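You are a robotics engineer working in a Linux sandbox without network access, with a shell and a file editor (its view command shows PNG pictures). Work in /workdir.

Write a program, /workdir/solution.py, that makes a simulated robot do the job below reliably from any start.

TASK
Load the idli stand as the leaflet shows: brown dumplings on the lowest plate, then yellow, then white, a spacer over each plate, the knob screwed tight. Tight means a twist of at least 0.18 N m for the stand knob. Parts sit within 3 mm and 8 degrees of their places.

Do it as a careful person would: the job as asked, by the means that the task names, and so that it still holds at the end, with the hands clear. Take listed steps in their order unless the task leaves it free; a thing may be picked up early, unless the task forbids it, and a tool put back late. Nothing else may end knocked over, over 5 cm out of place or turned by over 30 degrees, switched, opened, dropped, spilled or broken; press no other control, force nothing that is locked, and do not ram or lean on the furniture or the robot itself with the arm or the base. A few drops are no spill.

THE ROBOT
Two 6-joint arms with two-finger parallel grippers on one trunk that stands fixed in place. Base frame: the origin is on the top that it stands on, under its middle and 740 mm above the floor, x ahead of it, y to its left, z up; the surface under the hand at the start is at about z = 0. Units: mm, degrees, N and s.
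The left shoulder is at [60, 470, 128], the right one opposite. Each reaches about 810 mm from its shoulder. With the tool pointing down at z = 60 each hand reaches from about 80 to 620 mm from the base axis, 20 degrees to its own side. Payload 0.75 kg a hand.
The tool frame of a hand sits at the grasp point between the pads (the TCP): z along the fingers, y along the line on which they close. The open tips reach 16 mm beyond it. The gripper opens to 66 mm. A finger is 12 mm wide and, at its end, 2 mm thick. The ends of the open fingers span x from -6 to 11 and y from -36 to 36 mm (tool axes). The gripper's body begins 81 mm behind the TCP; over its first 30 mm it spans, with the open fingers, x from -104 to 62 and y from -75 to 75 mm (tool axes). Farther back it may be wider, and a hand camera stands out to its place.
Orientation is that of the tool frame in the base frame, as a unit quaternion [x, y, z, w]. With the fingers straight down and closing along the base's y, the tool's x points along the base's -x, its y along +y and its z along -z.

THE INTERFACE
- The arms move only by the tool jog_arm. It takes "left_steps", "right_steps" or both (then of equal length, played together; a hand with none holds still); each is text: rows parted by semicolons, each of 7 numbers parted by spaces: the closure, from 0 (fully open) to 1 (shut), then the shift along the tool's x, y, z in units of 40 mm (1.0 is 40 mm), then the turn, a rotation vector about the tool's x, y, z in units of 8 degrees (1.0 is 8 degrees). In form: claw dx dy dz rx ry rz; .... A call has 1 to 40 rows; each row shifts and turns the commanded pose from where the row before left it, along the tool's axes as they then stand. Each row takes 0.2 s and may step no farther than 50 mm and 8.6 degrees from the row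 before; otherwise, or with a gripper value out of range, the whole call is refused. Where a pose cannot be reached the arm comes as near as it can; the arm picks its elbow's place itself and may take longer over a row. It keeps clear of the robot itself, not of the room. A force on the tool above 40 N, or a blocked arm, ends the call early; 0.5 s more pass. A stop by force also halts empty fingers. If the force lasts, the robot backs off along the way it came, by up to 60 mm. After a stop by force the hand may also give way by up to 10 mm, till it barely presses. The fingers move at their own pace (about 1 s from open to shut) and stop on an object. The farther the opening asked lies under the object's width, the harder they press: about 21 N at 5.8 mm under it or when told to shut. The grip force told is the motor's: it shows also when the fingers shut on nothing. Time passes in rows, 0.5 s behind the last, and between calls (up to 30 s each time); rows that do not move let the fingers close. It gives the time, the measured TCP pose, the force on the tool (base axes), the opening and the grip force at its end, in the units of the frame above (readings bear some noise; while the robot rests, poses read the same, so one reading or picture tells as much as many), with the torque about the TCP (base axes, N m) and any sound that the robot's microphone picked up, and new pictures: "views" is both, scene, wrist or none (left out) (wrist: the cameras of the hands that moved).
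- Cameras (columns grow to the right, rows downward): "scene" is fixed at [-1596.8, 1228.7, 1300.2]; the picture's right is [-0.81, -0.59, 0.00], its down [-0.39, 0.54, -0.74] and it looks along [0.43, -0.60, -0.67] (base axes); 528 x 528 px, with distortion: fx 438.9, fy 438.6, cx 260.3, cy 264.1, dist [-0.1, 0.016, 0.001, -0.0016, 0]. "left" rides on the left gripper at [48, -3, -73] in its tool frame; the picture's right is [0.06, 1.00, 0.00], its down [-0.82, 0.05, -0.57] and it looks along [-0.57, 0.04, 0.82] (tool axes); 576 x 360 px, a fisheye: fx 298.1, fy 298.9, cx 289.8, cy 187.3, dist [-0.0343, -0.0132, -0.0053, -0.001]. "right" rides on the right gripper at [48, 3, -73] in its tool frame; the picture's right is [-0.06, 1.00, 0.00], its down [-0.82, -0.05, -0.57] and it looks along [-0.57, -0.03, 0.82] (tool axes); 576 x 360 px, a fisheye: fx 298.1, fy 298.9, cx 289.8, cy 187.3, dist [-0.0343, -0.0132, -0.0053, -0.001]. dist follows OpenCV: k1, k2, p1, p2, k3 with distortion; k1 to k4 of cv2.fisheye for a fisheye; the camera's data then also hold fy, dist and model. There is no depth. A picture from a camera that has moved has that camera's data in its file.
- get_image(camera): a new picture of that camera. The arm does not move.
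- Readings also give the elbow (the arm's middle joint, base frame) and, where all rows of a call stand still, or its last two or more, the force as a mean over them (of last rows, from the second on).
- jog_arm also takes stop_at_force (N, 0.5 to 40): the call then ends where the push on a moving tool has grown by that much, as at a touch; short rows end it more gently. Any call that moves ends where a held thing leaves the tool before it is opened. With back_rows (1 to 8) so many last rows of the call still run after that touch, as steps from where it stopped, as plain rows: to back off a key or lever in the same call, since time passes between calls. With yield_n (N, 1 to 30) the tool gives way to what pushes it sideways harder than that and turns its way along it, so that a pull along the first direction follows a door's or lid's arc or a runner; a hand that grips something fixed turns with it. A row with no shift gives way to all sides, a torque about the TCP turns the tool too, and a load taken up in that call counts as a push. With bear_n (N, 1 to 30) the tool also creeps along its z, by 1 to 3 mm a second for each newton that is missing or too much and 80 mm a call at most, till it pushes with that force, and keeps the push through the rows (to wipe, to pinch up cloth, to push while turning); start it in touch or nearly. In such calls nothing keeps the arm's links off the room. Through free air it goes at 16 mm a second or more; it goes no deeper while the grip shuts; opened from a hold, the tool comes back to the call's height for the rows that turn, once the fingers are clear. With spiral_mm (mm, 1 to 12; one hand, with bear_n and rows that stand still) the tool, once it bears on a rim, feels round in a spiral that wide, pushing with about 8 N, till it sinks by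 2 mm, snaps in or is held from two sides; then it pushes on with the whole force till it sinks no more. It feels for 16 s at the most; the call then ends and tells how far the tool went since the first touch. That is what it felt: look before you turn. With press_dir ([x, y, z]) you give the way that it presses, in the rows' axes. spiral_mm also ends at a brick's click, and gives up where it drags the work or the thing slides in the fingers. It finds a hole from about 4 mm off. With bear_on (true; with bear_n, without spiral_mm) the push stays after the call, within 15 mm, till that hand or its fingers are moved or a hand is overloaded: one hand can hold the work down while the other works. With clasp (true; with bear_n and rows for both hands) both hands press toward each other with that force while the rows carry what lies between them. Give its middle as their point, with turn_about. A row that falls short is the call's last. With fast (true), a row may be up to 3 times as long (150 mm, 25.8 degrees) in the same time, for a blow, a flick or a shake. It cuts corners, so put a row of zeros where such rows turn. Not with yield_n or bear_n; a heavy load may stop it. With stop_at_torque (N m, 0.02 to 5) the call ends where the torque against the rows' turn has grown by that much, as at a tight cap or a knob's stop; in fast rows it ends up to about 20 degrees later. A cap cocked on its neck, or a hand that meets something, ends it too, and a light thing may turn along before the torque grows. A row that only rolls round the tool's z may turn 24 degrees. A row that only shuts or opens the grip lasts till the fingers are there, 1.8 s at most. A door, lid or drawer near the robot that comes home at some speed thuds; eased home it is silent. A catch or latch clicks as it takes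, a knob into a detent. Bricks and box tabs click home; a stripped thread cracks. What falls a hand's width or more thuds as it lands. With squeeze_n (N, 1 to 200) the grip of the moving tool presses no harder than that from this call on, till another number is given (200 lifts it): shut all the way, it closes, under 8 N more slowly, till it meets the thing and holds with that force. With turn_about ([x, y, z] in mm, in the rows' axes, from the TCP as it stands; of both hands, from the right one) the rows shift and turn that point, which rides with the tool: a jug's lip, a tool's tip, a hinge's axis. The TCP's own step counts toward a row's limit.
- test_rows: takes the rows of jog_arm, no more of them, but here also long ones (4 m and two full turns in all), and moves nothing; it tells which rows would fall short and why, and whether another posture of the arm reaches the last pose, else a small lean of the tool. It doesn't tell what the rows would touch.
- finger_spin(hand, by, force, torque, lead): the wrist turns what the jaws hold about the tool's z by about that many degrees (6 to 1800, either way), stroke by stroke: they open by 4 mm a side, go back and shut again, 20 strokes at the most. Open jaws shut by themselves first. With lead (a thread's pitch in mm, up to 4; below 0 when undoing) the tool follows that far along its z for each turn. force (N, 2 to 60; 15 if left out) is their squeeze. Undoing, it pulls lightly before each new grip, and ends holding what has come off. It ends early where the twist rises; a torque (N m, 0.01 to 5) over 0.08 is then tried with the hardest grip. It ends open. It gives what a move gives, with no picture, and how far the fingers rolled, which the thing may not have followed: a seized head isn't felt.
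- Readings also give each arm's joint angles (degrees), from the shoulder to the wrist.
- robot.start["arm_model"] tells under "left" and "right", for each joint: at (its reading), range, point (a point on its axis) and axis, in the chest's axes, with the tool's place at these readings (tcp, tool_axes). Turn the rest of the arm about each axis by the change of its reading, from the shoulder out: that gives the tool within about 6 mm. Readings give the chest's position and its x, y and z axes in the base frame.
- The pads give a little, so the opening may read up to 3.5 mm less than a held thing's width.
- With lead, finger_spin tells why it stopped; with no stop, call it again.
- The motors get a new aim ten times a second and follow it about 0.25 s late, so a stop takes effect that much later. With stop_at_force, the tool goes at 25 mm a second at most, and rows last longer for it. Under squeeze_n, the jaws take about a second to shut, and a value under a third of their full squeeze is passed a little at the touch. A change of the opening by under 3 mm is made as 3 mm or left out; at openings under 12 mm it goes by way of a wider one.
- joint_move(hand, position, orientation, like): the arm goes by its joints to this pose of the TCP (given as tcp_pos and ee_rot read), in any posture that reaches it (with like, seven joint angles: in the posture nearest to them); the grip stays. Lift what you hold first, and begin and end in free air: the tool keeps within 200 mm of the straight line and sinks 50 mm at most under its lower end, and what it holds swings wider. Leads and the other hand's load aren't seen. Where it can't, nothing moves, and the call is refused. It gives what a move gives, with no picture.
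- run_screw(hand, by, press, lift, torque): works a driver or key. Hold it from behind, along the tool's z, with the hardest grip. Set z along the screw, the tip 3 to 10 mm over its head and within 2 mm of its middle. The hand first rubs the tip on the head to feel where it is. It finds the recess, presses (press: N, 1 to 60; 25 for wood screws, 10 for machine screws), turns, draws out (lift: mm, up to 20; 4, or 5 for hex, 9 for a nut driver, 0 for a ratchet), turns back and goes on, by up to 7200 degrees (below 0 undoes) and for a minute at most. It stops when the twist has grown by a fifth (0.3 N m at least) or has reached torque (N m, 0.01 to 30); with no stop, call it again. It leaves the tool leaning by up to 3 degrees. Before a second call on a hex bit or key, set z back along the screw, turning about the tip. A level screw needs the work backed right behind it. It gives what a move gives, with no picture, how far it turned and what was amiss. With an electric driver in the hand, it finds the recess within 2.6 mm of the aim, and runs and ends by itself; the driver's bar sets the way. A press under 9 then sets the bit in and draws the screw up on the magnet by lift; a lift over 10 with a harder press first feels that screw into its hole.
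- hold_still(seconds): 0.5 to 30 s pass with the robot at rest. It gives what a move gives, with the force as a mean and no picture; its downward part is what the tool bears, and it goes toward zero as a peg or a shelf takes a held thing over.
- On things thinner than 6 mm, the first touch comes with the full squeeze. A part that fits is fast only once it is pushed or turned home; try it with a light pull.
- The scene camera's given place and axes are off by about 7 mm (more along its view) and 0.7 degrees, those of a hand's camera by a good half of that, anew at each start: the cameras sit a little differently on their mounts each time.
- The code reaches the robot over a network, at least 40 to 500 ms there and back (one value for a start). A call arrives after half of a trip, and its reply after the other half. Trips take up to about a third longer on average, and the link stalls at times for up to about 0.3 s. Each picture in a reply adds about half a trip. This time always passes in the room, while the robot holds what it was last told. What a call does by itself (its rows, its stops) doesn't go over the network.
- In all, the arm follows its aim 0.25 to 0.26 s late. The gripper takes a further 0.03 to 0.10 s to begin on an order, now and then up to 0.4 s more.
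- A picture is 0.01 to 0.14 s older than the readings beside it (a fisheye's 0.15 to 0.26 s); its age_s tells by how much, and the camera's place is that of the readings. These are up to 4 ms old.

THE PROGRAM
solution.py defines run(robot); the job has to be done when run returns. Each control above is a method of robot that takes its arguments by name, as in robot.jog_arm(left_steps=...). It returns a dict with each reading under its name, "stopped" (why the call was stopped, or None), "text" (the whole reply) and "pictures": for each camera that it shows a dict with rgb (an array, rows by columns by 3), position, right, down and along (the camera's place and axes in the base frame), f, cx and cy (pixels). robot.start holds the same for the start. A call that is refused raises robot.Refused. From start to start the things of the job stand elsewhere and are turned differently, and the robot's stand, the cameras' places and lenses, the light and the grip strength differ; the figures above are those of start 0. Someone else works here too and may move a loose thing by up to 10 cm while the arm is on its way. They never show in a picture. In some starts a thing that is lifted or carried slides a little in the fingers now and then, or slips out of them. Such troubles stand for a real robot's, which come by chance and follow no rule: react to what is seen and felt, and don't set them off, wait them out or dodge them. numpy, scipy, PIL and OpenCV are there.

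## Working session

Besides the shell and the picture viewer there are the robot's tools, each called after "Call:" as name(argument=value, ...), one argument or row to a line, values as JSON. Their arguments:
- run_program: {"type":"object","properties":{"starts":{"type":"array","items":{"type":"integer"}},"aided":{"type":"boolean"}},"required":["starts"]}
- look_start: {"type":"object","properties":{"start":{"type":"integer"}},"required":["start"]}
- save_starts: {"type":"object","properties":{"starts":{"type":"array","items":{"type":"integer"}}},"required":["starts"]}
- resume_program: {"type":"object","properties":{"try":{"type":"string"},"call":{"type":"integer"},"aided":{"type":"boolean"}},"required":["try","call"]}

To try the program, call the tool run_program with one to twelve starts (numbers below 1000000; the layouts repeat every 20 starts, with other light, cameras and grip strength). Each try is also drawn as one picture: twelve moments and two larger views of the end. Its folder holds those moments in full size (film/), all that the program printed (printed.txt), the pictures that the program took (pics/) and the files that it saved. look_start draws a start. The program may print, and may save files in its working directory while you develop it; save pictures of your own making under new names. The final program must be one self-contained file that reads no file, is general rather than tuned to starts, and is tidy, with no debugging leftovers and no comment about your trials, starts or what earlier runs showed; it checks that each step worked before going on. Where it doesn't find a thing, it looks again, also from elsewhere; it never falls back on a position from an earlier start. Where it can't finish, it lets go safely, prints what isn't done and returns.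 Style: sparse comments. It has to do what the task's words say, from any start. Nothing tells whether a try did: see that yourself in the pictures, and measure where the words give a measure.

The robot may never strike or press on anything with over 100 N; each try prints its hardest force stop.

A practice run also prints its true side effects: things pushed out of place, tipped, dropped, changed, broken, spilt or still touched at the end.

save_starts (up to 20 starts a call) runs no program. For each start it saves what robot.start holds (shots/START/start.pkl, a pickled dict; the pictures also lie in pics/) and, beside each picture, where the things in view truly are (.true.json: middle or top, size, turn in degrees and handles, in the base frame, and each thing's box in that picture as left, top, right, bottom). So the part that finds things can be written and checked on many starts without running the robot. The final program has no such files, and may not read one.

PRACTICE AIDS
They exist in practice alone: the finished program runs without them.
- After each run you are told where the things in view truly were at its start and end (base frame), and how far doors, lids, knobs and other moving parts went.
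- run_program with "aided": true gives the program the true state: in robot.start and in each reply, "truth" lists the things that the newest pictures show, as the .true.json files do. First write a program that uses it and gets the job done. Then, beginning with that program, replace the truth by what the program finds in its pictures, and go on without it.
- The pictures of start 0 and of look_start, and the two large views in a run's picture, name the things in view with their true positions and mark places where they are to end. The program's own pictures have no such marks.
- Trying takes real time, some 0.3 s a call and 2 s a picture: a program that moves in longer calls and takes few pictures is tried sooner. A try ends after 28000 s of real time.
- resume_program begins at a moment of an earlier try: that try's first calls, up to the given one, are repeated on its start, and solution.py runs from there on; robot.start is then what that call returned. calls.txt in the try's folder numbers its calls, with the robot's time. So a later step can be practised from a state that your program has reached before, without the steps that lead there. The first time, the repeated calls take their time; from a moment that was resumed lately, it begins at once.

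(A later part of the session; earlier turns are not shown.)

```bash
cd /workdir; cat src/d_find.py src/e_cal.py
```

```text
# ---------------------------------------------------------------- finding things

def circle(radius, z=0.0, count=48, start=0.0):
    a = np.radians(start) + np.arange(count) * 2 * np.pi / count
    return np.c_[radius * np.cos(a), radius * np.sin(a), np.full(count, float(z))]


def lathe(*profile):
    return np.vstack([circle(radius, z) for z, radius in profile])


# Each thing's frame has its origin in the middle of its foot. Outlines are lists of convex point sets.
TRAY_FLOOR = 4.0
SHEET, HUB_TOP = 12.0, 28.0
WELLS = circle(41, 2, 3, 60)
HOLES = np.vstack([np.array([(48, 0, SHEET), (66, 0, SHEET), (58, 10, SHEET), (58, -10, SHEET)]) @ turn(2, a).T
                   for a in np.radians([0, 120, 240])])
ROD_TOP = 184.0
REACH = 40
MIDDLE = {"plate": 23.0, "dumpling": 14.0, "spacer": 11.0, "knob": 15.0, "stand": 0.0}
OUTLINE = {
    "plate": [lathe((SHEET, 9), (HUB_TOP, 9)), circle(9, HUB_TOP), circle(4.4, HUB_TOP), circle(76, SHEET, 96),
              *(circle(30, SHEET) + well * [1, 1, 0] for well in WELLS), *(circle(2, 0, 12) + hole for hole in HOLES)],
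    "dumpling": [lathe((0, 11), (3, 15), (8, 17.6), (13, 18.3), (19, 17), (25, 13), (31, 6.5), (36.5, 1.5))],
    "spacer": [lathe((0, 9.5), (22, 9.5)), circle(9.5, 22), circle(5.5, 22)],
    "knob": [np.vstack([circle(16, 8, 8), circle(16, 22, 8)]), circle(15.5, 22.5, 8)],
    "stand": [lathe((0, 60), (3, 60)), lathe((30, 4), (170, 4))],
}
UNDERSIDE = {"spacer": [circle(9.5), circle(5.5)], "knob": [lathe((0, 9), (8, 9)), circle(4.5)]}
PLEATS = lathe((6, 17), (10, 18.2), (14, 18.3), (18, 17.3), (22, 15.3), (26, 12), (30, 7.6), (33, 4.6))
# The small things: the radius of a ball like each, how plain its ring has to be, and the tilts at which it lies if it falls.
Small = namedtuple("Small", "radius ring tilts")
SMALL = {"dumpling": Small(17.8, 0.58, [128]), "spacer": Small(11.5, 0.42, [90]), "knob": Small(14.5, 0.5, [90, 180])}


class Thing:
    def __init__(self, kind, p, R=None, score=0.0):
        self.kind, self.p, self.score = kind, np.array(p, float), score
        self.R = np.eye(3) if R is None else R
        self.shade, self.seen = np.zeros(3), 1.0
        self.doubtful, self.troubles, self.well = False, 0, None

    @property
    def yaw(self):
        return bearing(self.R[:, 0])

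    @property
    def tilt(self):
        return np.degrees(np.arccos(np.clip(self.R[2, 2], -1, 1)))

    @property
    def lying(self):
        return self.tilt > 35

    @property
    def lean(self):
        """The bearing toward which a fallen thing has tipped."""
        return bearing(self.R @ level(67.5)) - 90

    @property
    def middle(self):
        return self.at(MIDDLE[self.kind] * UP)

    @property
    def floor(self):
        """The height of its lowest point."""
        if self.kind not in SMALL:
            return self.p[2]
        return self.at(np.vstack(OUTLINE[self.kind] + UNDERSIDE.get(self.kind, [])))[:, 2].min()

    def at(self, points):
        return self.p + np.asarray(points, float) @ self.R.T


def unit(v):
    return v / (norm(v, axis=-1, keepdims=True) + 1e-12)


def outline(view, thing, parts, most=90):
    """Points on the outlines of a thing's parts as the view sees them, and the normals there in the picture."""
    points, ahead = [], []
    for part in parts:
        cloud = thing.at(part)
        along = unit(unit(cloud - view.p).mean(0))
        side = unit(np.cross(along, view.R[:, 1]))
        flat = (cloud - view.p) @ np.c_[side, np.cross(along, side)] / np.maximum((cloud - view.p) @ along, 1)[:, None]
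        hull = cv2.convexHull(np.float32(1000 * flat), returnPoints=False)[:, 0]
        ring = cloud[np.r_[hull, hull[0]]]
        length = np.r_[0, np.cumsum(norm(np.diff(view.project(ring), axis=0), axis=1) + 1e-6)]
        at = np.linspace(0, length[-1], int(np.clip(length[-1] / 2, 16, most)), endpoint=False)
        for out, shift in ((points, 0), (ahead, 0.3)):
            out.append(np.stack([np.interp(at + shift, length, ring[:, k]) for k in range(3)], 1))
    points = np.vstack(points)
    tangents = unit(view.project(np.vstack(ahead)) - view.project(points))
    return points, tangents[:, ::-1] * [1, -1]


def shifted(thing, step, pivot):
    """The thing moved by a shift and a turn (degrees) about a point."""
    spin = rotvec(np.radians(step[3:]))
    moved = Thing(thing.kind, pivot + spin @ (thing.p - pivot) + step[:3], spin @ thing.R, thing.score)
    moved.shade = thing.shade
    return moved


def edge_strips(view, thing, parts, spread, pivot, scale):
    """For points on a thing's outline: how far each way of being off moves them, and the edge strength across them."""
    if parts is None:
        parts = OUTLINE[thing.kind]
        if (view.p - thing.middle) @ thing.R[:, 2] < 0:
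            parts = parts[:1] + UNDERSIDE.get(thing.kind, [])
    points, normals = outline(view, thing, parts)
    pixels = view.project(points)
    slopes = np.stack([((view.project(points + 0.01 * (s[:3] + np.cross(np.radians(s[3:]), points - pivot))) - pixels)
                        * normals).sum(1) * 100 for s in spread])
    reach = int(np.clip(2.5 * scale * norm(slopes, axis=0).max() + 3, 4, REACH))
    tensor, seen = view.pick(pixels[:, None] + normals[:, None] * np.arange(-reach, reach + 0.1, 0.5)[:, None], view.fine_edges)
    seen |= thing.kind == "finger"
    across = tensor[..., 0] * (normals[:, :1]**2 - normals[:, 1:]**2) + tensor[..., 1] * 2 * normals[:, :1] * normals[:, 1:]
    strength = np.sqrt(np.maximum(across, 0)) * seen
    strength /= ndimage.maximum_filter1d(strength, 13, axis=1) * 0.8 + 0.03
    return slopes.T, *(np.pad(a, ((0, 0), (2 * (REACH - reach),) * 2), "edge") for a in (np.where(seen, strength, 0.3), seen))


def fit_outline(views, thing, spread, parts=None, pivot=None):
    """Lay a thing's outline on the edges in one view or several. The rows of spread are the ways in which it may be off."""
    spread = np.diag(spread)[np.array(spread) > 0] if np.ndim(spread) == 1 else np.array(spread, float)
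    pivot = thing.p if pivot is None else pivot
    dice = np.random.default_rng(0)
    best, fitted = np.zeros(len(spread)), thing
    for scale in (1.0, 0.3):
        strips = [edge_strips(view, fitted, parts, spread, pivot, scale) for view in np.atleast_1d(views)]
        slopes, strength, seen = (np.vstack(a) for a in zip(*strips))
        rows = np.arange(len(slopes))
        start, cloud = best.copy(), best + dice.normal(size=(1500, len(spread))) * scale
        for _ in range(6):
            at = np.clip(((cloud - start) @ slopes.T + REACH) * 2, 0, 4 * REACH - 0.001)
            low = at.astype(int)
            values = strength[rows, low] * (low + 1 - at) + strength[rows, low + 1] * (at - low)
            order = np.argsort(0.004 * (cloud**2).sum(1) - values.mean(1))[:25]
            best, elite = cloud[order[0]], cloud[order]
            cloud = np.vstack([best, best + dice.normal(size=(300, 25)) @ (elite - best) / 6])
        fitted = shifted(thing, best @ spread, pivot)
    visible = seen[rows, low[order[0]]]
    fitted.seen = visible.mean()
    fitted.score = values[order[0]][visible].mean() if visible.sum() > 5 else 0.0
    return fitted


def round_things(view, z, radius, ball, least):
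    """Places at height z where the picture shows a ring of this radius, the best first."""
    step = min(max(radius / 8, 1.5), 3.0)
    x, y = (view.p[k] + np.arange(-1, 1, step / (1.3 * (view.p[2] - z))) * 1.3 * (view.p[2] - z) for k in (0, 1))
    grid = np.stack(np.broadcast_arrays(x[:, None], y, z), -1)
    rays = unit(grid - view.p)
    use = view.sample(grid)[1] & (rays[..., 2] < -0.55) & (np.abs(grid[..., 0] - 340) < 240) & (np.abs(grid[..., 1]) < 560)
    if not use.any():
        return []
    normal = rays[use] if ball else UP[None]
    one = unit(np.cross(normal, [0, 1, 0]))
    a = circle(radius, count=20)
    pixels = view.project(grid[use][:, None] + a[:, :1] * one[:, None] + a[:, 1:2] * np.cross(normal, one)[:, None])
    t = unit(np.roll(pixels, -1, 1) - np.roll(pixels, 1, 1))
    ways, seen = view.pick(pixels, view.edge_ways)
    agree = ways[..., 0] * (t[..., 1]**2 - t[..., 0]**2) - ways[..., 1] * 2 * t[..., 0] * t[..., 1]
    score = np.zeros(use.shape)
    score[use] = (agree * seen).sum(1) / np.maximum(seen.sum(1), 15)
    peaks = (score == ndimage.maximum_filter(score, int(1.5 * radius / step))) & (score > least)
    return [(grid[peaks][k], score[peaks][k]) for k in np.argsort(-score[peaks])[:20]]


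def tint(view, points):
    """Median brightness, red and blue at these points."""
    values, seen = view.sample(points)
    return np.median(values[seen], 0) if seen.any() else np.full(3, np.nan)


def coloured_like(kind, shade):
    bright, red, blue = shade
    if kind == "dumpling":
        return red > -0.13 and bright > 3.7
    if kind == "spacer":
        return red > -0.1 and blue < -0.35
    return abs(red) < 0.25 and abs(blue) < 0.3 and (kind != "knob" or bright < 4.7)


def plates_in(view, foot):
    """Plates with their foot at this height, known by their holes: (plate, hole numbers, pixels)."""
    pixels = view.spots[0][np.argsort(-view.spots[1])[:160]]
    pixels = pixels[view.rays(pixels)[:, 2] < -0.4]
    pattern = HOLES[:, 0] + 1j * HOLES[:, 1]
    found = []
    while len(pixels) >= 6:
        flat = view.on_level(pixels, foot + SHEET)[:, :2] @ [1, 1j]
        tree = cKDTree(np.c_[flat.real, flat.imag])
        gaps = flat - flat[:, None]
        scales, middles = [], []
        for k in range(4):
            factor = gaps / (pattern[k + 4] - pattern[k])
            i, j = np.nonzero(np.abs(np.abs(factor) - 1) < 0.1)
            scales.append(factor[i, j])
            middles.append(flat[i] - factor[i, j] * pattern[k])
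        guesses = np.concatenate(middles)[:, None] + np.concatenate(scales)[:, None] * pattern
        if not len(guesses):
            break
        misses = tree.query(np.stack([guesses.real, guesses.imag], -1), distance_upper_bound=6)[0]
        guess = guesses[np.exp(-(misses / 2.5)**2).sum(1).argmax()]
        guess = np.c_[guess.real, guess.imag]
        basis = np.c_[HOLES[:, :2], np.ones(12)]
        for limit in (5.0, 2.5, 1.6):
            miss, index = tree.query(guess)
            hit = miss < limit
            if hit.sum() < 6:
                return found
            mapping = np.linalg.lstsq(basis[hit], tree.data[index[hit]], rcond=None)[0]
            guess = basis @ mapping
        yaw = np.arctan2(mapping[0, 1] - mapping[1, 0], mapping[0, 0] + mapping[1, 1])
        plate = Thing("plate", [*mapping[2], foot], turn(2, yaw), hit.sum())
        inside = np.abs(flat - mapping[2] @ [1, 1j]) < 74
        bore = norm(view.on_level(view.spots[0], foot + HUB_TOP)[:, :2] - plate.p[:2], axis=1).min() < 4
        if hit.sum() + 2 * bore >= 8 and inside.sum() < 50 and abs(tint(view, plate.at(circle(40, SHEET)))[1]) < 0.25:
            found.append((plate, np.nonzero(hit)[0], pixels[index[hit]]))
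        pixels = pixels[~inside]
    return found


def fit_holes(view, plate):
    """The plate turned and laid on the holes that show round its middle, at the height that their spread tells; or None."""
    flat = view.on_level(view.spots[0], plate.p[2] + SHEET)[:, :2] @ [1, 1j]
    middle, pattern = plate.p[:2] @ [1, 1j], HOLES[:, :2] @ [1, 1j]
    flat = np.r_[flat[np.abs(flat - middle) < 76], middle]
    spins = np.exp(1j * np.radians(plate.yaw + np.arange(-60, 60)))
    gaps = np.abs((middle + spins[:, None] * pattern)[..., None] - flat).min(2)
    spin = spins[np.exp(-(gaps / 2.5)**2).sum(1).argmax()]
    for limit in (4.0, 2.0, 1.3):
        gaps = np.abs((middle + spin * pattern)[:, None] - flat)
        hit = gaps.min(1) < limit
        if hit.sum() < 5:
            return None
        middle, spin = np.linalg.lstsq(np.c_[np.ones(12), pattern][hit], flat[gaps.argmin(1)[hit]], rcond=None)[0]
    p = view.p + ([middle.real, middle.imag, plate.p[2] + SHEET] - view.p) / abs(spin)
    return Thing("plate", p - SHEET * UP, turn(2, np.angle(spin)), hit.sum())


def patch(view, middle, radius):
    """Points on a disc that faces the camera."""
    one = unit(np.cross(middle - view.p, [0, 1, 0]))
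    other = np.cross(unit(middle - view.p), one)
    a = np.vstack([circle(radius * k / 3, count=6 * k) for k in (1, 2, 3)])
    return middle + a[:, :1] * one + a[:, 1:2] * other


def dumplings_in(view, foot):
    found = []
    for middle, _ in round_things(view, foot + 16, 17.8, True, 0.3):
        inner, seen = view.sample(patch(view, middle, 13))
        if seen.mean() < 0.8 or any(norm(middle[:2] - other.p[:2]) < 33 for other in found):
            continue
        shade = np.median(inner[seen], 0)
        if not coloured_like("dumpling", shade) or np.percentile(inner[seen, 1], 10) < shade[1] - 0.2:
            continue
        thing = fit_outline(view, Thing("dumpling", [*middle[:2], foot]), [1.5, 1.5, 0, 0, 0, 0])
        thing.shade = shade
        if thing.score > 0.68:
            found.append(thing)
    return found


def spacers_in(view, foot):
    found = []
    for middle in view.on_level(view.spots[0][view.spots[1] > 0.12], foot + 21):
        ring, seen = view.sample(middle + circle(7.5, 1, 16))
        if (middle - view.p)[2] / norm(middle - view.p) < -0.5 and (seen & (ring[:, 1] > 0.02) & (ring[:, 2] < -0.4)).sum() > 11:
            thing = fit_outline(view, Thing("spacer", [*middle[:2], foot]), [1, 1, 0, 0, 0, 0])
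            if thing.score > 0.7 and all(norm(thing.p - other.p) > 15 for other in found):
                found.append(thing)
    return found


def knobs_in(view, foot):
    found = []
    for middle, _ in round_things(view, foot + 15, 16.5, True, 0.2):
        inner, seen = view.sample(middle + np.vstack([circle(5, 8, 6), circle(11, 8, 12)]))
        around = tint(view, patch(view, middle, 26)[18:])
        shade = np.median(inner, 0)
        if seen.mean() > 0.8 and np.ptp(inner[seen, 0]) < 0.6 and shade[0] < around[0] - 0.1 and abs(shade[1]) < 0.25 and abs(shade[2]) < 0.3:
            found.append(fit_outline(view, Thing("knob", [*middle[:2], foot]), [1.5, 1.5, 0, 0, 0, 12]))
    return [thing for thing in sorted(found, key=lambda thing: -thing.score)[:1] if thing.score > 0.63]


def stands_in(view):
    found = []
    for middle, _ in round_things(view, 2.0, 60.0, False, 0.3)[:4]:
        if abs(tint(view, middle + circle(45))[1]) < 0.25:
            found.append(fit_outline(view, Thing("stand", [*middle[:2], 0]), [2, 2, 0, 0, 0, 0], OUTLINE["stand"][:1]))
    return [thing for thing in sorted(found, key=lambda thing: -thing.score)[:1] if thing.score > 0.63 and thing.seen > 0.6]


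def suspects(view, kind, floor):
    """What may be things of this kind on this level, upright or fallen."""
    if kind == "plate":
        return [found[0] for found in plates_in(view, floor)]
    if kind == "stand":
        return stands_in(view)
    radius, ring, _ = SMALL[kind]
    return [Thing(kind, middle - MIDDLE[kind] * UP) for middle, _ in round_things(view, floor + radius, radius, True, ring)
            if coloured_like(kind, tint(view, patch(view, middle, 0.7 * radius)))]


def pleats(view, dumpling):
    """How well the fine lines in a picture run along the pleats of a dumpling in this pose."""
    points = dumpling.at(PLEATS)
    here, on = points[:-48], points[48:]
    along = unit(view.project(on) - view.project(here))
    ways, seen = view.pick(view.project(here), view.line_ways)
    agree = ways[:, 0] * (along[:, 1]**2 - along[:, 0]**2) - ways[:, 1] * 2 * along[:, 0] * along[:, 1]
    face = (unit(here - dumpling.middle) * unit(view.p - here)).sum(1)
    return (agree * seen * np.maximum(face - 0.45, 0)) @ norm(PLEATS[:-48, :2], axis=1) / 300


def small_pose(views, thing):
    """How a small thing stands or lies, by its outline in several views and a dumpling's pleats."""
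    kind, (radius, _, tilts) = thing.kind, SMALL[thing.kind]
    ball = lathe(*[(MIDDLE[kind] + radius * np.sin(a), radius * np.cos(a)) for a in np.linspace(-1.5, 1.5, 13)])
    middle = fit_outline(views, thing, [3, 3, 4, 0, 0, 0], [ball]).middle
    fits = []
    for tilt, lean in [(0, 0), (0, 22.5)] + [(tilt, lean) for tilt in tilts for lean in range(0, 360, 24)]:
        R = turn(2, np.radians(lean)) @ turn(1, np.radians(tilt)) @ turn(2, np.radians(22.5))
        fits.append(fit_outline(views, Thing(kind, middle - MIDDLE[kind] * R[:, 2], R), [1.5, 1.5, 1.5, 0, 0, 7], pivot=middle))
    found = max(fits, key=lambda fit: fit.score + (kind == "dumpling" and np.mean([pleats(view, fit) for view in views])))
    found.shade = np.nanmedian([tint(view, patch(view, found.middle, 0.7 * radius)) for view in views], 0)
    return found if found.score > 0.55 and coloured_like(kind, found.shade) else None


def plate_pose(views, plate):
    """How a plate lies, by its holes in the view that shows most of them."""
    seen = [(view, *found) for view in views for found in plates_in(view, plate.p[2]) if norm(found[0].p - plate.p) < 35]
    if not seen:
        return None
    view, plate, numbers, pixels = max(seen, key=lambda found: len(found[2]))
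    step = least_squares(lambda step: (view.project(shifted(plate, step, plate.p).at(HOLES[numbers])) - pixels).ravel(),
                         np.zeros(6), loss="soft_l1", f_scale=0.5).x
    return shifted(plate, step, plate.p)


# ---------------------------------------------------------------- calibration

class Calibration:
    """Finds both arms' errors from things that stand still and are seen from several places."""

    def __init__(self, arms):
        self.arms, self.marks, self.sightings = arms, [], []

    def add(self, view, thing, points, pixels, noise, within):
        near = [m for m in self.marks if m.kind == thing.kind and norm(m.p - thing.p) < within]
        if near:
            mark = min(near, key=lambda m: norm(m.p - thing.p))
        else:
            mark = Thing(thing.kind, thing.p, thing.R)
            mark.shades = []
            self.marks.append(mark)
        mark.shades.append(thing.shade)
        mark.score += 2 if thing.kind == "dumpling" and thing.score > 0.85 else 1
        if thing.kind == "plate":
            points = points @ turn(2, np.radians(120 * np.round((thing.yaw - mark.yaw) / 120))).T
        self.sightings.append((view, mark, np.atleast_2d(points), np.atleast_2d(pixels), noise))

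    def believed(self, least):
        """The things that were seen surely enough; of two that can't both be there, the one seen last."""
        things = []
        for mark in dict.fromkeys(s[1] for s in reversed(self.sightings)):
            if mark and mark.score >= least:
                if mark.kind not in ("stand", "knob") or all(thing.kind != mark.kind for thing in things):
                    things.append(Thing(mark.kind, mark.p, mark.R))
                    things[-1].shade = np.median(mark.shades, 0)
        return things

    def misses(self, sightings):
        """A function that gives one arm's misses in its pictures from its errors and the marks' places."""
        views = list(dict.fromkeys(s[0] for s in sightings))
        sizes = [len(s[2]) for s in sightings]
        of_view = np.repeat([views.index(s[0]) for s in sightings], sizes)
        of_mark = np.repeat([self.marks.index(s[1]) if s[1] else -1 for s in sightings], sizes)
        points, pixels = (np.vstack([s[k] for s in sightings]) for k in (2, 3))
        noise = np.repeat([s[4] for s in sightings], sizes)[:, None]
        q, mount_p, mount_R = (np.array([getattr(v, name) for v in views]) for name in ("q", "mount_p", "mount_R"))
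        lens, heights = views[0], [m.p[2] for m in self.marks]

        def misses(errors, marks):
            p, R = true_pose(lens.arm.side, q, errors)
            world = np.c_[marks[:, :2], heights][of_mark] + np.einsum("nij,nj->ni", turn(2, np.radians(marks[:, 2]))[of_mark], points)
            at_tool = np.where(of_mark[:, None] < 0, points, np.einsum("ni,nij->nj", world - p[of_view], R[of_view]))
            mount = rotvec(np.radians(errors[28:31])) @ mount_R
            local = np.einsum("ni,nij->nj", at_tool - mount_p[of_view] - errors[25:28], mount[of_view])
            return (lens.middle + errors[31:33] + lens.given_focal * (1 + errors[33] / 100) * lens.lens(local) - pixels) / noise

        return misses, of_mark

    def solve(self, cuts=(20, 6, 3, 2, 2)):
        count = len(DOUBT)
        values = np.concatenate([arm.errors for arm in self.arms] + [[*m.p[:2], m.yaw] for m in self.marks])
        errors, marks = values[:2 * count].reshape(2, count), values[2 * count:].reshape(-1, 3)
        groups = [[s for s in self.sightings if s[0].arm is arm] for arm in self.arms]
        models = [(k, *self.misses(group)) for k, group in enumerate(groups) if group and self.marks]
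        prior = np.r_[np.tile(DOUBT, 2)**-2.0, np.full(marks.size, 1e-5)]
        for cut in cuts:
            normal, pull = np.diag(prior), prior * np.r_[errors.ravel(), np.zeros(marks.size)]
            for k, misses, of_mark in models:
                miss = misses(errors[k], marks)
                slopes = np.zeros((len(miss), 2, len(values)))
                for i, step in enumerate(1e-3 * np.eye(count)):
                    slopes[:, :, k * count + i] = (misses(errors[k] + step, marks) - miss) * 1e3
                for i, step in enumerate(1e-3 * np.eye(3)):
                    slopes[np.arange(len(miss)), :, 2 * count + 3 * np.maximum(of_mark, 0) + i] = (misses(errors[k], marks + step) - miss) * 1e3
                weight = np.repeat(1 / (1 + (miss**2).sum(1) / cut**2), 2)
                slopes = slopes.reshape(-1, len(values))
                normal, pull = normal + slopes.T * weight @ slopes, pull + slopes.T @ (weight * miss.ravel())
            values -= np.linalg.solve(normal, pull)
        for arm, own in zip(self.arms, errors):
            arm.errors = own
        for mark, (x, y, yaw) in zip(self.marks, marks):
            mark.p[:2], mark.R = (x, y), turn(2, np.radians(yaw))
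        for view in {s[0] for s in self.sightings}:
            view.update()

    def study(self, view, within, kinds):
        """Find the things of these kinds in a view and note them."""
        found = []
        if "finger" in kinds and sum(s[1] is None and s[0].arm is view.arm for s in self.sightings) < 4:
            tips = fit_outline(view, Thing("finger", view.tool_p, view.tool_R), np.c_[view.R.T * [[4], [4], [3]], np.zeros((3, 3))],
                               view.both_fingers([FINGERTIP]))
            points = np.array([(3, sign * (view.width / 2 + 3), 10) for sign in (1, -1)])
            if tips.score > 0.6:
                self.sightings.append((view, None, points, view.project(tips.at(points)), 3.0))
        if "plate" in kinds:
            for plate, numbers, pixels in plates_in(view, TRAY_FLOOR):
                self.add(view, plate, HOLES[numbers], pixels, 0.35, 2.5 * within)
                found.append(plate)
        for kind, find, height, noise in (("dumpling", dumplings_in, 15, 0.8), ("spacer", spacers_in, 18, 0.4), ("knob", knobs_in, 15, 0.6)):
            for thing in find(view, TRAY_FLOOR) if kind in kinds else []:
                if thing.seen > 0.6:
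                    self.add(view, thing, [0, 0, height], view.project(thing.at([0, 0, height])), noise * (1 if thing.seen > 0.85 else 3), within)
                found.append(thing)
        for stand in stands_in(view) if "stand" in kinds else []:
            self.add(view, stand, [0, 0, 2], view.project(stand.at([0, 0, 2])), 0.5, within)
            found.append(stand)
        return found
```

```bash
cd /workdir; cat src/f_plan.py src/g_hold.py
```

```text
# ---------------------------------------------------------------- paths

def box(xs, ys, zs, spacing=14.0):
    """Points on the faces of a box."""
    axes = [np.linspace(a, b, int(np.ceil((b - a) / spacing)) + 1) for a, b in (xs, ys, zs)]
    points = np.stack(np.meshgrid(*axes), -1).reshape(-1, 3)
    return points[((points == points.min(0)) | (points == points.max(0))).any(1)]


BODY = np.vstack([box((-22, 22), (-75, 75), (-105, -81)), box((-35, 32), (-36, 36), (-135, -95), 24),
                  box((42, 62), (-12, 12), (-83, -63)), box((-104, -36), (-21, 21), (-150, -102), 17),
                  box((-32, 32), (-42, 42), (-235, -150), 32)])
JAW = np.vstack([box(xs, ys, (z, z), 12) for z, xs, ys in [
    (16, (-3, 8), (0, 2)), (6, (-6, 10), (1, 7)), (-6, (-10, 13), (2, 13)), (-18, (-14, 16), (3, 19)),
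    (-30, (-18, 19), (4, 24)), (-43, (-23, 27), (5, 29)), (-56, (-28, 27), (6, 30)), (-70, (-22, 22), (5, 32))]])
PLUMB = np.array([1, 1, 1, 1, 0])
HAND_BALLS = np.array([(0, 0, -10), (0, 0, -90), (-70, 0, -125), (0, 0, -160)], float)
BALL_RADII = np.array([48, 82, 48, 58] + [50] * 7)


def hand_points(opening, load=None):
    jaw = JAW + [0, opening / 2, 0]
    return np.vstack([BODY, jaw, jaw * [1, -1, 1]] + ([] if load is None else [load]))


def balls(arm, q):
    """Middles of the balls that cover the hand and the forearm."""
    p, R, elbow, wrist = forward(arm.side, np.atleast_2d(q))
    forearm = wrist[:, None] + np.linspace(0, 1, 7)[:, None] * (elbow - wrist)[:, None]
    return np.concatenate([p[:, None] + HAND_BALLS @ np.swapaxes(R, 1, 2), forearm], 1)


class Room:
    """What a hand must keep clear of: upright posts (x, y, radius, top), the leaning leaflet and the other arm."""

    def __init__(self, posts, leaflet, other):
        self.posts, self.leaflet = np.array(posts, float).reshape(-1, 4), leaflet
        self.other = balls(other, other.q)

    def clearance(self, arm, q, hand, floor=0.0):
        q = np.atleast_2d(q)
        p, R = arm.pose(q)
        elbow, wrist = forward(arm.side, q)[2:]
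        forearm = wrist[:, None] + np.linspace(0, 1, 16)[:, None] * (elbow - wrist)[:, None] - 50 * UP
        x, y, z = np.moveaxis(np.concatenate([p[:, None] + hand @ np.swapaxes(R, 1, 2), forearm], 1), -1, 0).astype(np.float32)
        leaflet = np.maximum(0.93 * (self.leaflet + 0.38 * z - x), np.maximum(z - 270, np.abs(y) - 330))
        apart = norm(balls(arm, q)[:, :, None] - self.other, axis=-1) - BALL_RADII - BALL_RADII[:, None]
        gap = np.min([(z - floor).min(1), leaflet.min(1), apart.min((1, 2)), 8 * joint_room(q) + 11], 0)
        lowest = z.min(1)
        for px, py, radius, top in self.posts:
            near = (lowest < top + 40) & (np.hypot(p[:, 0] - px, p[:, 1] - py) < radius + (160 if top < 60 else 500))
            if near.any():
                gap[near] = np.minimum(gap[near], np.maximum(np.hypot(x[near] - px, y[near] - py) - radius, z[near] - top).min(1))
        for barred in arm.barred:
            gap = np.minimum(gap, np.degrees(np.abs(q - barred)[:, :5].max(1)))
        return np.minimum(gap, 40)

    def route(self, arm, start, goal, hand, margin=13.0):
        """Stances from start to goal that keep the margin, or near the ends as much of it as these have."""
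        ends = self.clearance(arm, arm.joints([start, goal]), hand)
        scale = np.array([1, 1, 1.2, 2, 2])
        dice = np.random.default_rng(1)

        def free(a, b):
            q = arm.line(a, b)
            if np.abs(np.diff(q, axis=0)).max() > 0.25:
                return False
            p = np.linspace(a, b, len(q))[:, :3]
            need = np.minimum(margin, np.minimum(*(gap + 0.08 * norm(p - end[:3], axis=1) for gap, end in zip(ends, (start, goal)))) - 2)
            need = np.maximum(need, np.minimum(ends[0] - 2 + 0.5 * norm(p - start[:3], axis=1), min(3, ends[1] - 2)))
            return all((self.clearance(arm, q[k::3], hand) >= need[k::3]).all() for k in range(min(3, len(q))))

        def shortened(path):
            done = [0]
            while done[-1] < len(path) - 1:
                done.append(next(k for k in range(len(path) - 1, done[-1], -1) if k == done[-1] + 1 or free(path[done[-1]], path[k])))
            return [path[k] for k in done]

        if ends[1] < -2:
            return None
        options = [[start, goal]]
        for z in (max(start[2], goal[2]), 95, 130, 170, 215, 245):
            up, down = (np.r_[s[:2], max(s[2], z), s[3:]] for s in (start, goal))
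            options += [[start, up, goal], [start, down, goal], [start, up, down, goal], [start, up * PLUMB, down * PLUMB, goal]]
        for a in range(0, 360, 45):
            options += [[start, end + np.r_[90 * level(a), 0, 0], goal] for end in (start, goal)]
        for path in sorted(options, key=lambda s: norm(np.diff(s, axis=0) * scale, axis=1).sum()):
            if all(free(a, b) for a, b in zip(path, path[1:])):
                return [s for k, s in enumerate(path) if k == 0 or norm(s - path[k - 1]) > 0.1]
        trees = [[start]], [[goal]]
        for count in range(900):
            grown, other = trees[count % 2], trees[1 - count % 2]
            aim = start + dice.uniform(-0.2, 1.2) * (goal - start) + dice.normal(size=5) * [90, 90, 45, 30, 7] + [0, 0, 35, 0, 0]
            branch = min(grown, key=lambda path: norm((path[-1] - aim) * scale))
            aim = branch[-1] + (aim - branch[-1]) * min(1, dice.uniform(25, 90) / norm((aim - branch[-1]) * scale))
            if free(branch[-1], aim):
                grown.append(branch + [aim])
                meet = min(other, key=lambda path: norm((path[-1] - aim) * scale))
                if free(aim, meet[-1]):
                    path = grown[-1] + meet[::-1]
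                    return shortened(path[::-1] if count % 2 else path)
        return None


# ---------------------------------------------------------------- holding things

# Height of the pads above the thing's foot, openings for taking and leaving it, widths that mean it is held,
# squeeze, length of the straight way in and out, and the pitches to choose from.
Grip = namedtuple("Grip", "height wide loose least most squeeze approach pitches")
GRIP = {
    "plate": Grip(23, 42, 34, 14, 21, 200, 65, [42, 45, 38, 33]),
    "dumpling": Grip(16, 56, 47, 28, 40, 4, 65, [0, -5, 5, -10, 10, -15, 15, -21, 22, -27, 29, 36]),
    "spacer": Grip(15, 42, 32, 15, 22, 200, 65, [28, 33, 38]),
    "knob": Grip(16, 52, 46, 25, 35, 200, 40, [0]),
    "stand": Grip(130, 48, 40, 4, 11, 200, 65, [35, 42, 28]),
}
POST = {"plate": [(76, 12), (9, 28)], "dumpling": [(18.5, 22), (12, 31), (4, 37)], "spacer": [(9.5, 22)], "knob": [(16, 23)],
        "stand": [(60, 3), (10, 20), (4, ROD_TOP)]}
PAD = np.array([2.7, 0.0, 9.0])


def ahead(stance, distance):
    """The stance moved along the fingers."""
    stance = np.array(stance, float)
    stance[..., :3] += distance * facing(stance[..., 3], stance[..., 4])[..., 2]
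    return stance


def grasp_at(thing, heading, pitch):
    heading, pitch = np.broadcast_arrays(np.asarray(heading, float), np.asarray(pitch, float))
    point = thing.middle if thing.lying else thing.at(GRIP[thing.kind].height * UP)
    point[2] = max(point[2], thing.floor + 11)
    pad = PAD * [thing.kind != "knob", 1, 1]
    return np.concatenate([point - facing(heading, pitch) @ pad, heading[..., None], pitch[..., None]], -1)


def posts_of(thing):
    if thing.lying or thing.doubtful and thing.kind in SMALL:
        return [(*thing.middle[:2], 19, thing.middle[2] + 20)]
    return [(*thing.p[:2], radius, thing.p[2] + top) for radius, top in POST[thing.kind]]


class Hold:
    """How a thing sits in the fingers."""

    def __init__(self, arm, thing):
        self.arm, self.kind, self.taken = arm, thing.kind, thing
        self.note(thing)
        pad = self.p + GRIP[self.kind].height * self.R[:, 2]
        if self.kind != "dumpling":
            self.R = rotvec(np.cross(self.R[:, 2], unit(self.R[:, 2] * [1, 0, 1]))) @ self.R
        self.p = pad * [1, 0, 1] - GRIP[self.kind].height * self.R[:, 2]

    def note(self, thing):
        p, R = self.arm.pose()
        self.p, self.R = R.T @ (thing.p - p), R.T @ thing.R

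    def thing(self):
        p, R = self.arm.pose()
        return Thing(self.kind, p + R @ self.p, R @ self.R)

    @property
    def firm(self):
        return GRIP[self.kind].least < self.arm.width < GRIP[self.kind].most

    @property
    def load(self):
        return self.p + np.vstack([circle(radius, z, 14) for radius, top in POST[self.kind] for z in (0, top)]) @ self.R.T

    def resting(self, place, heading, pitch):
        """The stance in which the thing rests on a place, whichever way up this pitch brings it."""
        R = facing(heading, pitch)
        thing = Thing(self.kind, R @ self.p, R @ self.R)
        return np.r_[place - [*thing.middle[:2], thing.floor], heading, pitch]

    def stance(self, p, heading):
        """The stance in which the thing stands upright at p."""
        pitch = np.degrees(np.arctan2(-self.R[0, 2], -self.R[2, 2]))
        return np.r_[p - facing(heading, pitch) @ self.p, heading, pitch]

    def measure(self):
        """See how the thing sits now; gives the view."""
        view = self.arm.look()
        if not self.firm:
            raise Trouble("the %s is not in the fingers" % self.kind)
        thing, pad, none = self.thing(), view.tool_p + view.tool_R @ PAD, np.zeros(3)
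        y = view.tool_R[:, 1]
        spin, tip, sink = np.r_[none, thing.R[:, 2]], np.r_[none, y], np.r_[-UP, none]
        spread, slips = [np.r_[0.6 * y, none], 1.2 * sink], [0 * spin, 4 * sink]
        if self.kind in ("plate", "dumpling"):
            spread.append(np.r_[(1.5 if self.kind == "plate" else 0.4) * np.cross(y, UP), none])
        if self.kind != "dumpling":
            spread.append(2 * tip)
            slips += [7 * tip, -7 * tip]
        if self.kind in ("plate", "knob"):
            spread.append(4 * spin)
            slips += [angle * spin for angle in (-18, -9, 9, 18)]
        fits = [fit_outline(view, shifted(thing, slip, pad), spread, pivot=pad) for slip in slips]
        p, R = self.p, self.R
        thing = max(fits, key=lambda fit: fit.score + (0.05 if self.kind == "dumpling" else 0.02) * (fit is fits[0]))
        self.note(thing)
        dbg('inhand', self.kind, self.p - p, np.degrees(Rotation.from_matrix(self.R @ R.T).as_rotvec()), thing.score, fits[0].score, tr(thing))
        return view
```

```bash
cd /workdir; cat src/h_scene.py
```

```text
# ---------------------------------------------------------------- the bench

ROBOT = [(0, 0, 58, 100), (0, 0, 28, 900), *((x, y, 75, 190) for x, y, _ in SHOULDER.values())]
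PARK = {"left": np.array([250.0, 330, 250, -35, 0]), "right": np.array([250.0, -330, 250, 35, 0])}
SEEN_BY = {"left": ("finger", "plate", "stand"), "right": ("finger", "plate", "stand", "dumpling", "spacer", "knob")}
NEEDED = {"stand": 1, "plate": 3, "brown": 3, "yellow": 3, "white": 3, "spacer": 3, "knob": 1}
SHADES = {"brown": np.array([4.62, 0.25, -0.22]), "yellow": np.array([4.93, 0.21, -0.84]), "white": np.array([5.32, 0.03, -0.11])}
HEADINGS = np.arange(-220.0, 221.0, 5.0)


def best(values):
    return np.unravel_index(values.argmax(), values.shape)


class Bench:
    """What is known of the things on the bench, and the ways to look at them and to move among them."""

    def __init__(self, robot):
        self.robot = robot
        self.left, self.right = Arm(robot, "left"), Arm(robot, "right")
        self.loose, self.stack, self.views, self.places, self.dismissed = [], [], [], [], []
        self.hints, self.leaflet, self.cast, self.bias = {}, 465.0, np.zeros(3), None
        self.dice = np.random.default_rng(2)

    def all(self, kind):
        return [thing for thing in self.loose if thing.kind == kind]

    def name(self, thing):
        """A dumpling's colour, or the kind of another thing."""
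        if thing.kind != "dumpling":
            return thing.kind
        return min(SHADES, key=lambda name: norm((SHADES[name] + self.cast - thing.shade) * [0.25, 1, 0.6]))

    def surplus(self, name):
        return sum(self.name(thing) == name for thing in self.loose + self.stack) - NEEDED[name]

    @property
    def top(self):
        """The highest plate on the stand, or the bare stand."""
        return [thing for thing in self.stack if thing.kind in ("stand", "plate")][-1]

    @property
    def filling(self):
        """The dumplings in the highest plate's wells."""
        return [thing for thing in self.stack[self.stack.index(self.top):] if thing.kind == "dumpling"]

    def axis(self, z):
        return np.r_[self.stack[0].p[:2], z]

    def off_axis(self, p):
        return norm(p - self.axis(p[2])) if self.stack else np.inf

    def other(self, arm):
        return self.left if arm is self.right else self.right

    def arm_for(self, kind):
        return self.left if kind == "plate" else self.right

    def forget(self, thing):
        self.hints[thing.kind] = thing.p.copy()
        for things in (self.loose, self.stack):
            if thing in things:
                things.remove(thing)

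    def doubt(self, thing, reason):
        """Mark a thing for a close look and break off the step."""
        self.forget(thing)
        self.loose.append(thing)
        thing.doubtful, thing.troubles = True, thing.troubles + 1
        raise Trouble("the %s %s" % (thing.kind, reason))

    # Moving

    def room(self, arm, without=()):
        posts = [post for thing in self.loose + self.stack if thing not in without for post in posts_of(thing)]
        if not self.stack and not self.all("stand") and not self.right.hold:
            posts.append((340, -30, 190, ROD_TOP))
        return Room(posts + ROBOT, self.leaflet, self.other(arm))

    def travel(self, arm, goal, opening=None):
        """Go to a stance by a free way; the fingers close before it, or open after it."""
        if opening is not None and arm.width > opening + 2:
            arm.grip(opening)
        room, hand = self.room(arm), hand_points(arm.width, arm.hold.load if arm.hold else None)
        route = room.route(arm, arm.stance(), np.array(goal, float), hand)
        if route is None:
            raise Trouble("there is no free way for the %s hand" % arm.side)
        dbg('route', arm.side, len(route), np.array(goal))
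        for start, end in zip(route, route[1:]):
            gap = room.clearance(arm, arm.line(start, end), hand).min()
            arm.go(end, np.clip(7 * gap, 80, 150 if arm.hold else 200))
        if opening is not None and arm.width < opening - 2:
            arm.grip(opening)

    def viewpoint(self, arm, target, heading, pitch, distance):
        """The free stance nearest to the wish from which the target shows in the open part of the picture."""
        changes = [0, -15, 15, -35, 35], [0, 6, -6, 12, 20, 30, 40], [0, 25, 50, 90, 140, -30, -70], [0, 7, 14, -7]
        grid = np.stack(np.meshgrid(*changes), -1).reshape(-1, 4)
        grid = grid[np.argsort(np.abs(grid) @ [1 / 15, 1 / 6, 1 / 25, 1 / 8])]
        heading += bearing(target - SHOULDER[arm.side])
        headings, pitches, distances, slants = (grid + [heading, pitch, distance, 21]).T
        offsets = distances[:, None] * turn(1, np.radians(-slants))[..., 2] + [48, 0, -73]
        stances = np.c_[target - np.einsum("nij,nj->ni", facing(headings, pitches), offsets), headings, pitches]
        room, hand = self.room(arm), hand_points(FULL_OPEN)
        for stance in stances[(joint_room(arm.joints(stances)) > 1.5) & (stances[:, 2] > target[2] + 75)]:
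            if room.clearance(arm, arm.joints(stance), hand)[0] > 22:
                return stance
        raise Trouble("there is no place for the %s hand to look from" % arm.side)

    def look_at(self, arm, target, heading, pitch, distance):
        """A view of the target, or None. The heading counts from the line between the shoulder and the target."""
        try:
            self.travel(arm, self.viewpoint(arm, np.array(target, float), heading, pitch, distance), FULL_OPEN)
        except Trouble:
            dbg('no view', arm.side, np.array(target), heading, pitch, distance)
            return None
        return arm.look()

    def merits(self, arm, thing, without, rise, pitches=None):
        """How well each pitch and heading suits a grip on a thing that is also to be raised."""
        grip = GRIP[thing.kind]
        pitches = np.array(grip.pitches if pitches is None else pitches)
        grasps = grasp_at(thing, HEADINGS, pitches[:, None]).reshape(-1, 5)
        raised = grasps + rise * RAISE
        if rise > 60:
            grasps[:, 2] = np.maximum(grasps[:, 2], ROD_TOP - 100)
        q = arm.joints(np.array([grasps, ahead(grasps, -grip.approach), raised]))
        fit = (joint_room(q) > 0).all(0) & (np.abs(np.diff(q, axis=0)) < 1.3).all((0, 2)) & (np.abs(grasps[:, 3] - np.degrees(q[0, :, 0])) < 175)
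        room = self.room(arm, without)
        room.posts = room.posts[(norm(room.posts[:, :2] - thing.p[:2], axis=1) < 360) & (room.posts[:, 3] > thing.floor + 11)]
        merit = np.full(len(grasps), -np.inf)
        if fit.any():
            gap = np.min([room.clearance(arm, angles[fit], hand_points(grip.wide - 6), floor=-10) for angles in q], 0)
            swing, _, bend, twist, wrist, roll = np.abs(np.moveaxis(np.degrees(q[:, fit]), -1, 0))
            strain = np.maximum([swing - 64, np.abs(bend - 82) - 54, 30 - wrist], 0).sum(0) / 5 + twist / 40 + roll / 90
            merit[fit] = np.where(gap > 6, np.minimum(gap, 16) - strain.max(0), -np.inf)
        return merit.reshape(-1, len(HEADINGS)) - 0.2 * np.arange(len(pitches))[:, None]

    def choose(self, arm, thing, target, rise):
        """Headings for taking a thing and for setting it at the target, and the pitch for both."""
        take, put = (self.merits(arm, at, [thing] + self.stack[:int(self.off_axis(at.p) < 5)], height)
                     for at, height in ((thing, 45), (target, rise)))
        total = take[:, :, None] + put[:, None, :]
        twist = HEADINGS - HEADINGS[:, None]
        if thing.kind in ("plate", "stand"):
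            total[:, np.abs(wrap(twist + thing.yaw - target.yaw, 120 if thing.kind == "plate" else 720)) > 2.6] = -np.inf
        k, i, j = best(total - np.abs(twist) / 120)
        dbg('choose', arm.side, thing.kind, take[k, i], put[k, j], HEADINGS[i], HEADINGS[j], GRIP[thing.kind].pitches[k])
        if not np.isfinite(total[k, i, j]):
            raise Trouble("the %s hand has no good grip on the %s" % (arm.side, thing.kind))
        return HEADINGS[i], HEADINGS[j], GRIP[thing.kind].pitches[k]

    # Finding the loose things

    def survey(self):
        """Look over the bench from many places, which also tells the arms' errors."""
        calibration = Calibration([self.left, self.right])

        def study(arm, target, heading, pitch, distance):
            view = self.look_at(arm, target, heading, pitch, distance)
            if view:
                self.views.append(view)
                calibration.study(view, 27, SEEN_BY[arm.side])
                calibration.solve()
                self.loose = calibration.believed(1)

        for arm in (self.left, self.right):
            arm.follow(np.linspace(arm.q, arm.joints(PARK[arm.side]), 30)[1:], 200)
            arm.learn(np.abs(arm.way) > 0.9, 0.6)
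        study(self.left, (270, 310, 16), 27, -20, 320)
        study(self.left, (340, 180, 16), -4, -15, 320)
        study(self.left, (330, -20, 0), 0, 5, 320)
        plates = sorted((t.p for t in self.all("plate")), key=lambda p: p[1]) or [(320, 250, 4)]
        for k, heading, pitch in ((0, -15, 30), (0, -60, -20), (1, 25, 20), (2, 75, 0), (2, -40, -25)):
            study(self.left, plates[k % len(plates)], heading, pitch, 185)
        self.travel(self.left, PARK["left"])
        study(self.right, (290, -290, 20), -38, -20, 320)
        study(self.right, (400, -270, 20), -30, -15, 300)
        middle = np.median([t.p for t in self.all("dumpling")] or [(310, -275, 4)], 0)
        for shift, heading, pitch in (((110, -30, 0), -92, -5), ((20, 50, 0), -24, 0), ((100, 0, 0), 34, 15), ((90, -20, 0), 70, -20)):
            study(self.right, middle + shift, heading, pitch, 200)
        study(self.right, (280, 140, 0), 10, 20, 300)
        study(self.right, (330, -20, 0), 6, 5, 310)
        calibration.marks, calibration.sightings = [], []
        for view in self.views:
            view.update()
            calibration.study(view, 8, SEEN_BY[view.arm.side])
        calibration.solve()
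        self.loose = calibration.believed(2)
        self.stack = self.all("stand")
        self.loose = [t for t in self.loose if t.kind != "stand"]
        self.loose = [t for t in self.loose if t.kind != "dumpling" or all(norm(t.p - k.p) > 20 for k in self.all("knob"))]
        self.leaflet = np.median([t.p[0] for t in self.all("spacer")] or [420]) + 45
        self.cast = np.median([t.shade - SHADES[self.name(t)] for t in self.all("dumpling")] or [self.cast], 0)
        self.places = [Thing(t.kind, t.p) for t in self.loose]
        self.prune(self.views)

    def prune(self, views):
        """Where too many things of a sort are known, forget those whose places now show empty."""
        for thing in list(self.loose):
            if self.surplus(self.name(thing)) > 0:
                fits = [fit_outline(view, thing, [1.5, 1.5, 0, 0, 0, 0]) for view in views
                        if view.arm is self.arm_for(thing.kind) and norm(view.p - thing.p) < 330]
                scores = [fit.score for fit in fits if fit.seen > 0.8]
                dbg('prune', thing.kind, thing.p, np.array(scores))
                if scores and scores[-1] < 0.4:
                    self.forget(thing)

    def strangers(self, view, kind):
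        """What may be things of this kind that are not known yet, on the top plate or on the bench."""
        found = []
        plates = [thing for thing in self.stack if thing.kind == "plate"]
        if plates and kind in SMALL:
            found = [t for t in suspects(view, kind, self.top.p[2] + 5) if 15 < self.off_axis(t.p) < 76]
        for thing in suspects(view, kind, TRAY_FLOOR):
            ray = (thing.middle - view.p) / (thing.middle - view.p)[2]
            hidden = any(self.off_axis(view.p + ray * (plate.p[2] + SHEET - view.p[2])) < 76 for plate in plates)
            if not hidden and (thing.p[0] < self.leaflet or abs(thing.p[1]) > 330):
                found.append(thing)
        known = [t.middle for t in self.loose + self.stack + self.dismissed if (t.kind in SMALL) == (kind in SMALL)]
        return [t for t in found if all(norm(np.cross(p - view.p, unit(t.middle - view.p))) > 20 for p in known)]

    def examine(self, thing):
        """Look at a doubtful thing from several sides; note how it stands or lies, or forget it."""
        arm, start = self.arm_for(thing.kind), self.dice.uniform(-15, 15)
        views = [self.look_at(arm, thing.middle, start + heading, pitch, 190) for heading, pitch in ((0, -8), (-55, 12), (55, 12))]
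        views = [view for view in views if view]
        found = len(views) > 1 and (plate_pose if thing.kind == "plate" else small_pose)(views, thing)
        dbg('examine', thing.kind, thing.p, len(views), *([found.p, found.floor, found.tilt, found.lean, found.score, found.shade, tr(found)] if found else []))
        others = [other for other in self.loose + self.stack if other is not thing]
        if not found or found.floor < -8 or any(norm(found.middle - other.middle) < 12 for other in others):
            self.forget(thing)
            self.dismissed.append(thing)
            return False
        thing.p, thing.R, thing.shade, thing.doubtful = found.p, found.R, found.shade, False
        self.prune(views)
        return True

    def search(self, kind):
        """Look for a missing thing, first where it was last known and then farther round."""
        arm, self.dismissed = self.arm_for(kind), []
        usual = {"plate": (300, 250, 0), "stand": (340, -30, 0)}.get(kind, (330, -240, 0))
        hint = self.hints.get(kind, np.array(usual)) * [1, 1, 0]
        for k, spot in enumerate(hint + np.vstack([np.zeros((2, 3)), circle(110, 0, 6), circle(220, 0, 9)])):
            spot = np.r_[np.clip(spot[0], 140, self.leaflet), spot[1], self.top.p[2] if self.off_axis(spot) < 76 else 10]
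            view = self.look_at(arm, spot, (-35, 40)[k % 2] + self.dice.uniform(-15, 15), -8, 270)
            for thing in self.strangers(view, kind)[:4] if view else []:
                if kind == "stand":
                    self.stack = [thing]
                    return
                self.loose.append(thing)
                thing.doubtful = True
                if self.examine(thing):
                    return
        raise Trouble("a %s is not to be found" % kind)

    def bare(self, points):
        """Whether most pictures show at these points the colour that the table has round the stand."""
        ring = np.vstack([values[seen, 1:] for values, seen in (view.sample(self.axis(0) + circle(72)) for view in self.views)])
        samples = [view.sample(points) for view in self.views]
        votes = sum(seen * np.where(norm(values[..., 1:] - np.median(ring, 0), axis=-1) < 0.3, 1, -1) for values, seen in samples)
        return (votes > 0) | (norm(points - self.axis(0), axis=-1) < 66)

    # Keeping track of the stand

    def sight(self, view):
        """The top plate or the bare stand as a view shows it, or None."""
        top = self.top
        z, radius, part = (2, 60, OUTLINE["stand"][0]) if top.kind == "stand" else (SHEET, 76, circle(76, SHEET, 96))
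        found = fit_outline(view, top, [2, 2, 0, 0, 0, 0], [part])
        if found.score < 0.7:
            for middle, _ in round_things(view, top.p[2] + z, radius, False, 0.25)[:4]:
                if norm((middle - top.p)[:2]) < 125 and abs(tint(view, middle + circle(0.75 * radius))[1]) < 0.25:
                    other = fit_outline(view, Thing(top.kind, middle - z * UP, top.R), [2, 2, 0, 0, 0, 0], [part])
                    found = other if other.score > found.score + 0.1 else found
        holes = top.kind == "plate" and fit_holes(view, found)
        if not holes and (found.score < 0.55 or found.seen < 0.3):
            dbg('no sight', view.arm.side, found.score, found.seen)
            return None
        if top.kind == "plate":
            start = Thing("plate", [*(holes or found).p[:2], top.p[2]], turn(2, np.radians((holes or found).yaw)))
            found = fit_outline(view, start, [1, 1, 0, 1.2, 1.2, 1])
        dbg('sight', view.arm.side, top.kind, found.p - top.p, found.score, found.seen, found.yaw, holes and int(holes.score), holes and holes.p[2] - top.p[2], tr(found))
        return found

    def shift_stack(self, shift):
        for thing in self.stack:
            thing.p[:2] += shift[:2]

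    def note_top(self, view):
        """Take the stand's place from a view, if that shows it."""
        found, top = self.sight(view), self.top
        if found:
            self.shift_stack(found.at(14 * UP) - self.axis(0))
            top.p, top.R = found.p, found.R
            for dumpling in self.filling:
                dumpling.p, dumpling.R = top.at(WELLS[dumpling.well]), top.R
        return bool(found)

    def locate(self, arm):
        """Look at the stand from close by and note where it is; gives the view."""
        for heading, pitch, distance in ((0, 0, 240), (-35, 0, 320), (35, -10, 340)):
            view = self.look_at(arm, self.top.p, heading, pitch, distance)
            if view and self.note_top(view):
                return view
        if len(self.stack) == 1:
            self.forget(self.stack[0])
        raise Trouble("the stand is not to be seen")

    def stand_by(self, arm):
        """Put an idle hand out of the way, where it has the stand in view."""
        stance = self.viewpoint(arm, self.top.p, 0, 22, 480)
        if norm(stance - arm.stance()) > 25:
            self.travel(arm, stance, FULL_OPEN)

    def prepare(self, arm):
        """Locate the stand for the working hand, and note how differently the idle hand sees it; gives the close view."""
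        self.stand_by(self.other(arm))
        view = self.locate(arm)
        seen = self.sight(self.other(arm).look())
        self.bias = seen.p - self.top.p if seen and norm(seen.p - self.top.p) < 15 else None
        return view

    def watch(self, arm):
        """Follow the stand with the idle hand's camera; gives how far it has moved."""
        found = self.bias is not None and self.sight(arm.look())
        shift = found.p - self.bias - self.top.p if found else np.zeros(3)
        if norm(shift) < 3:
            return 0.0
        self.shift_stack(shift)
        return norm(shift)
```

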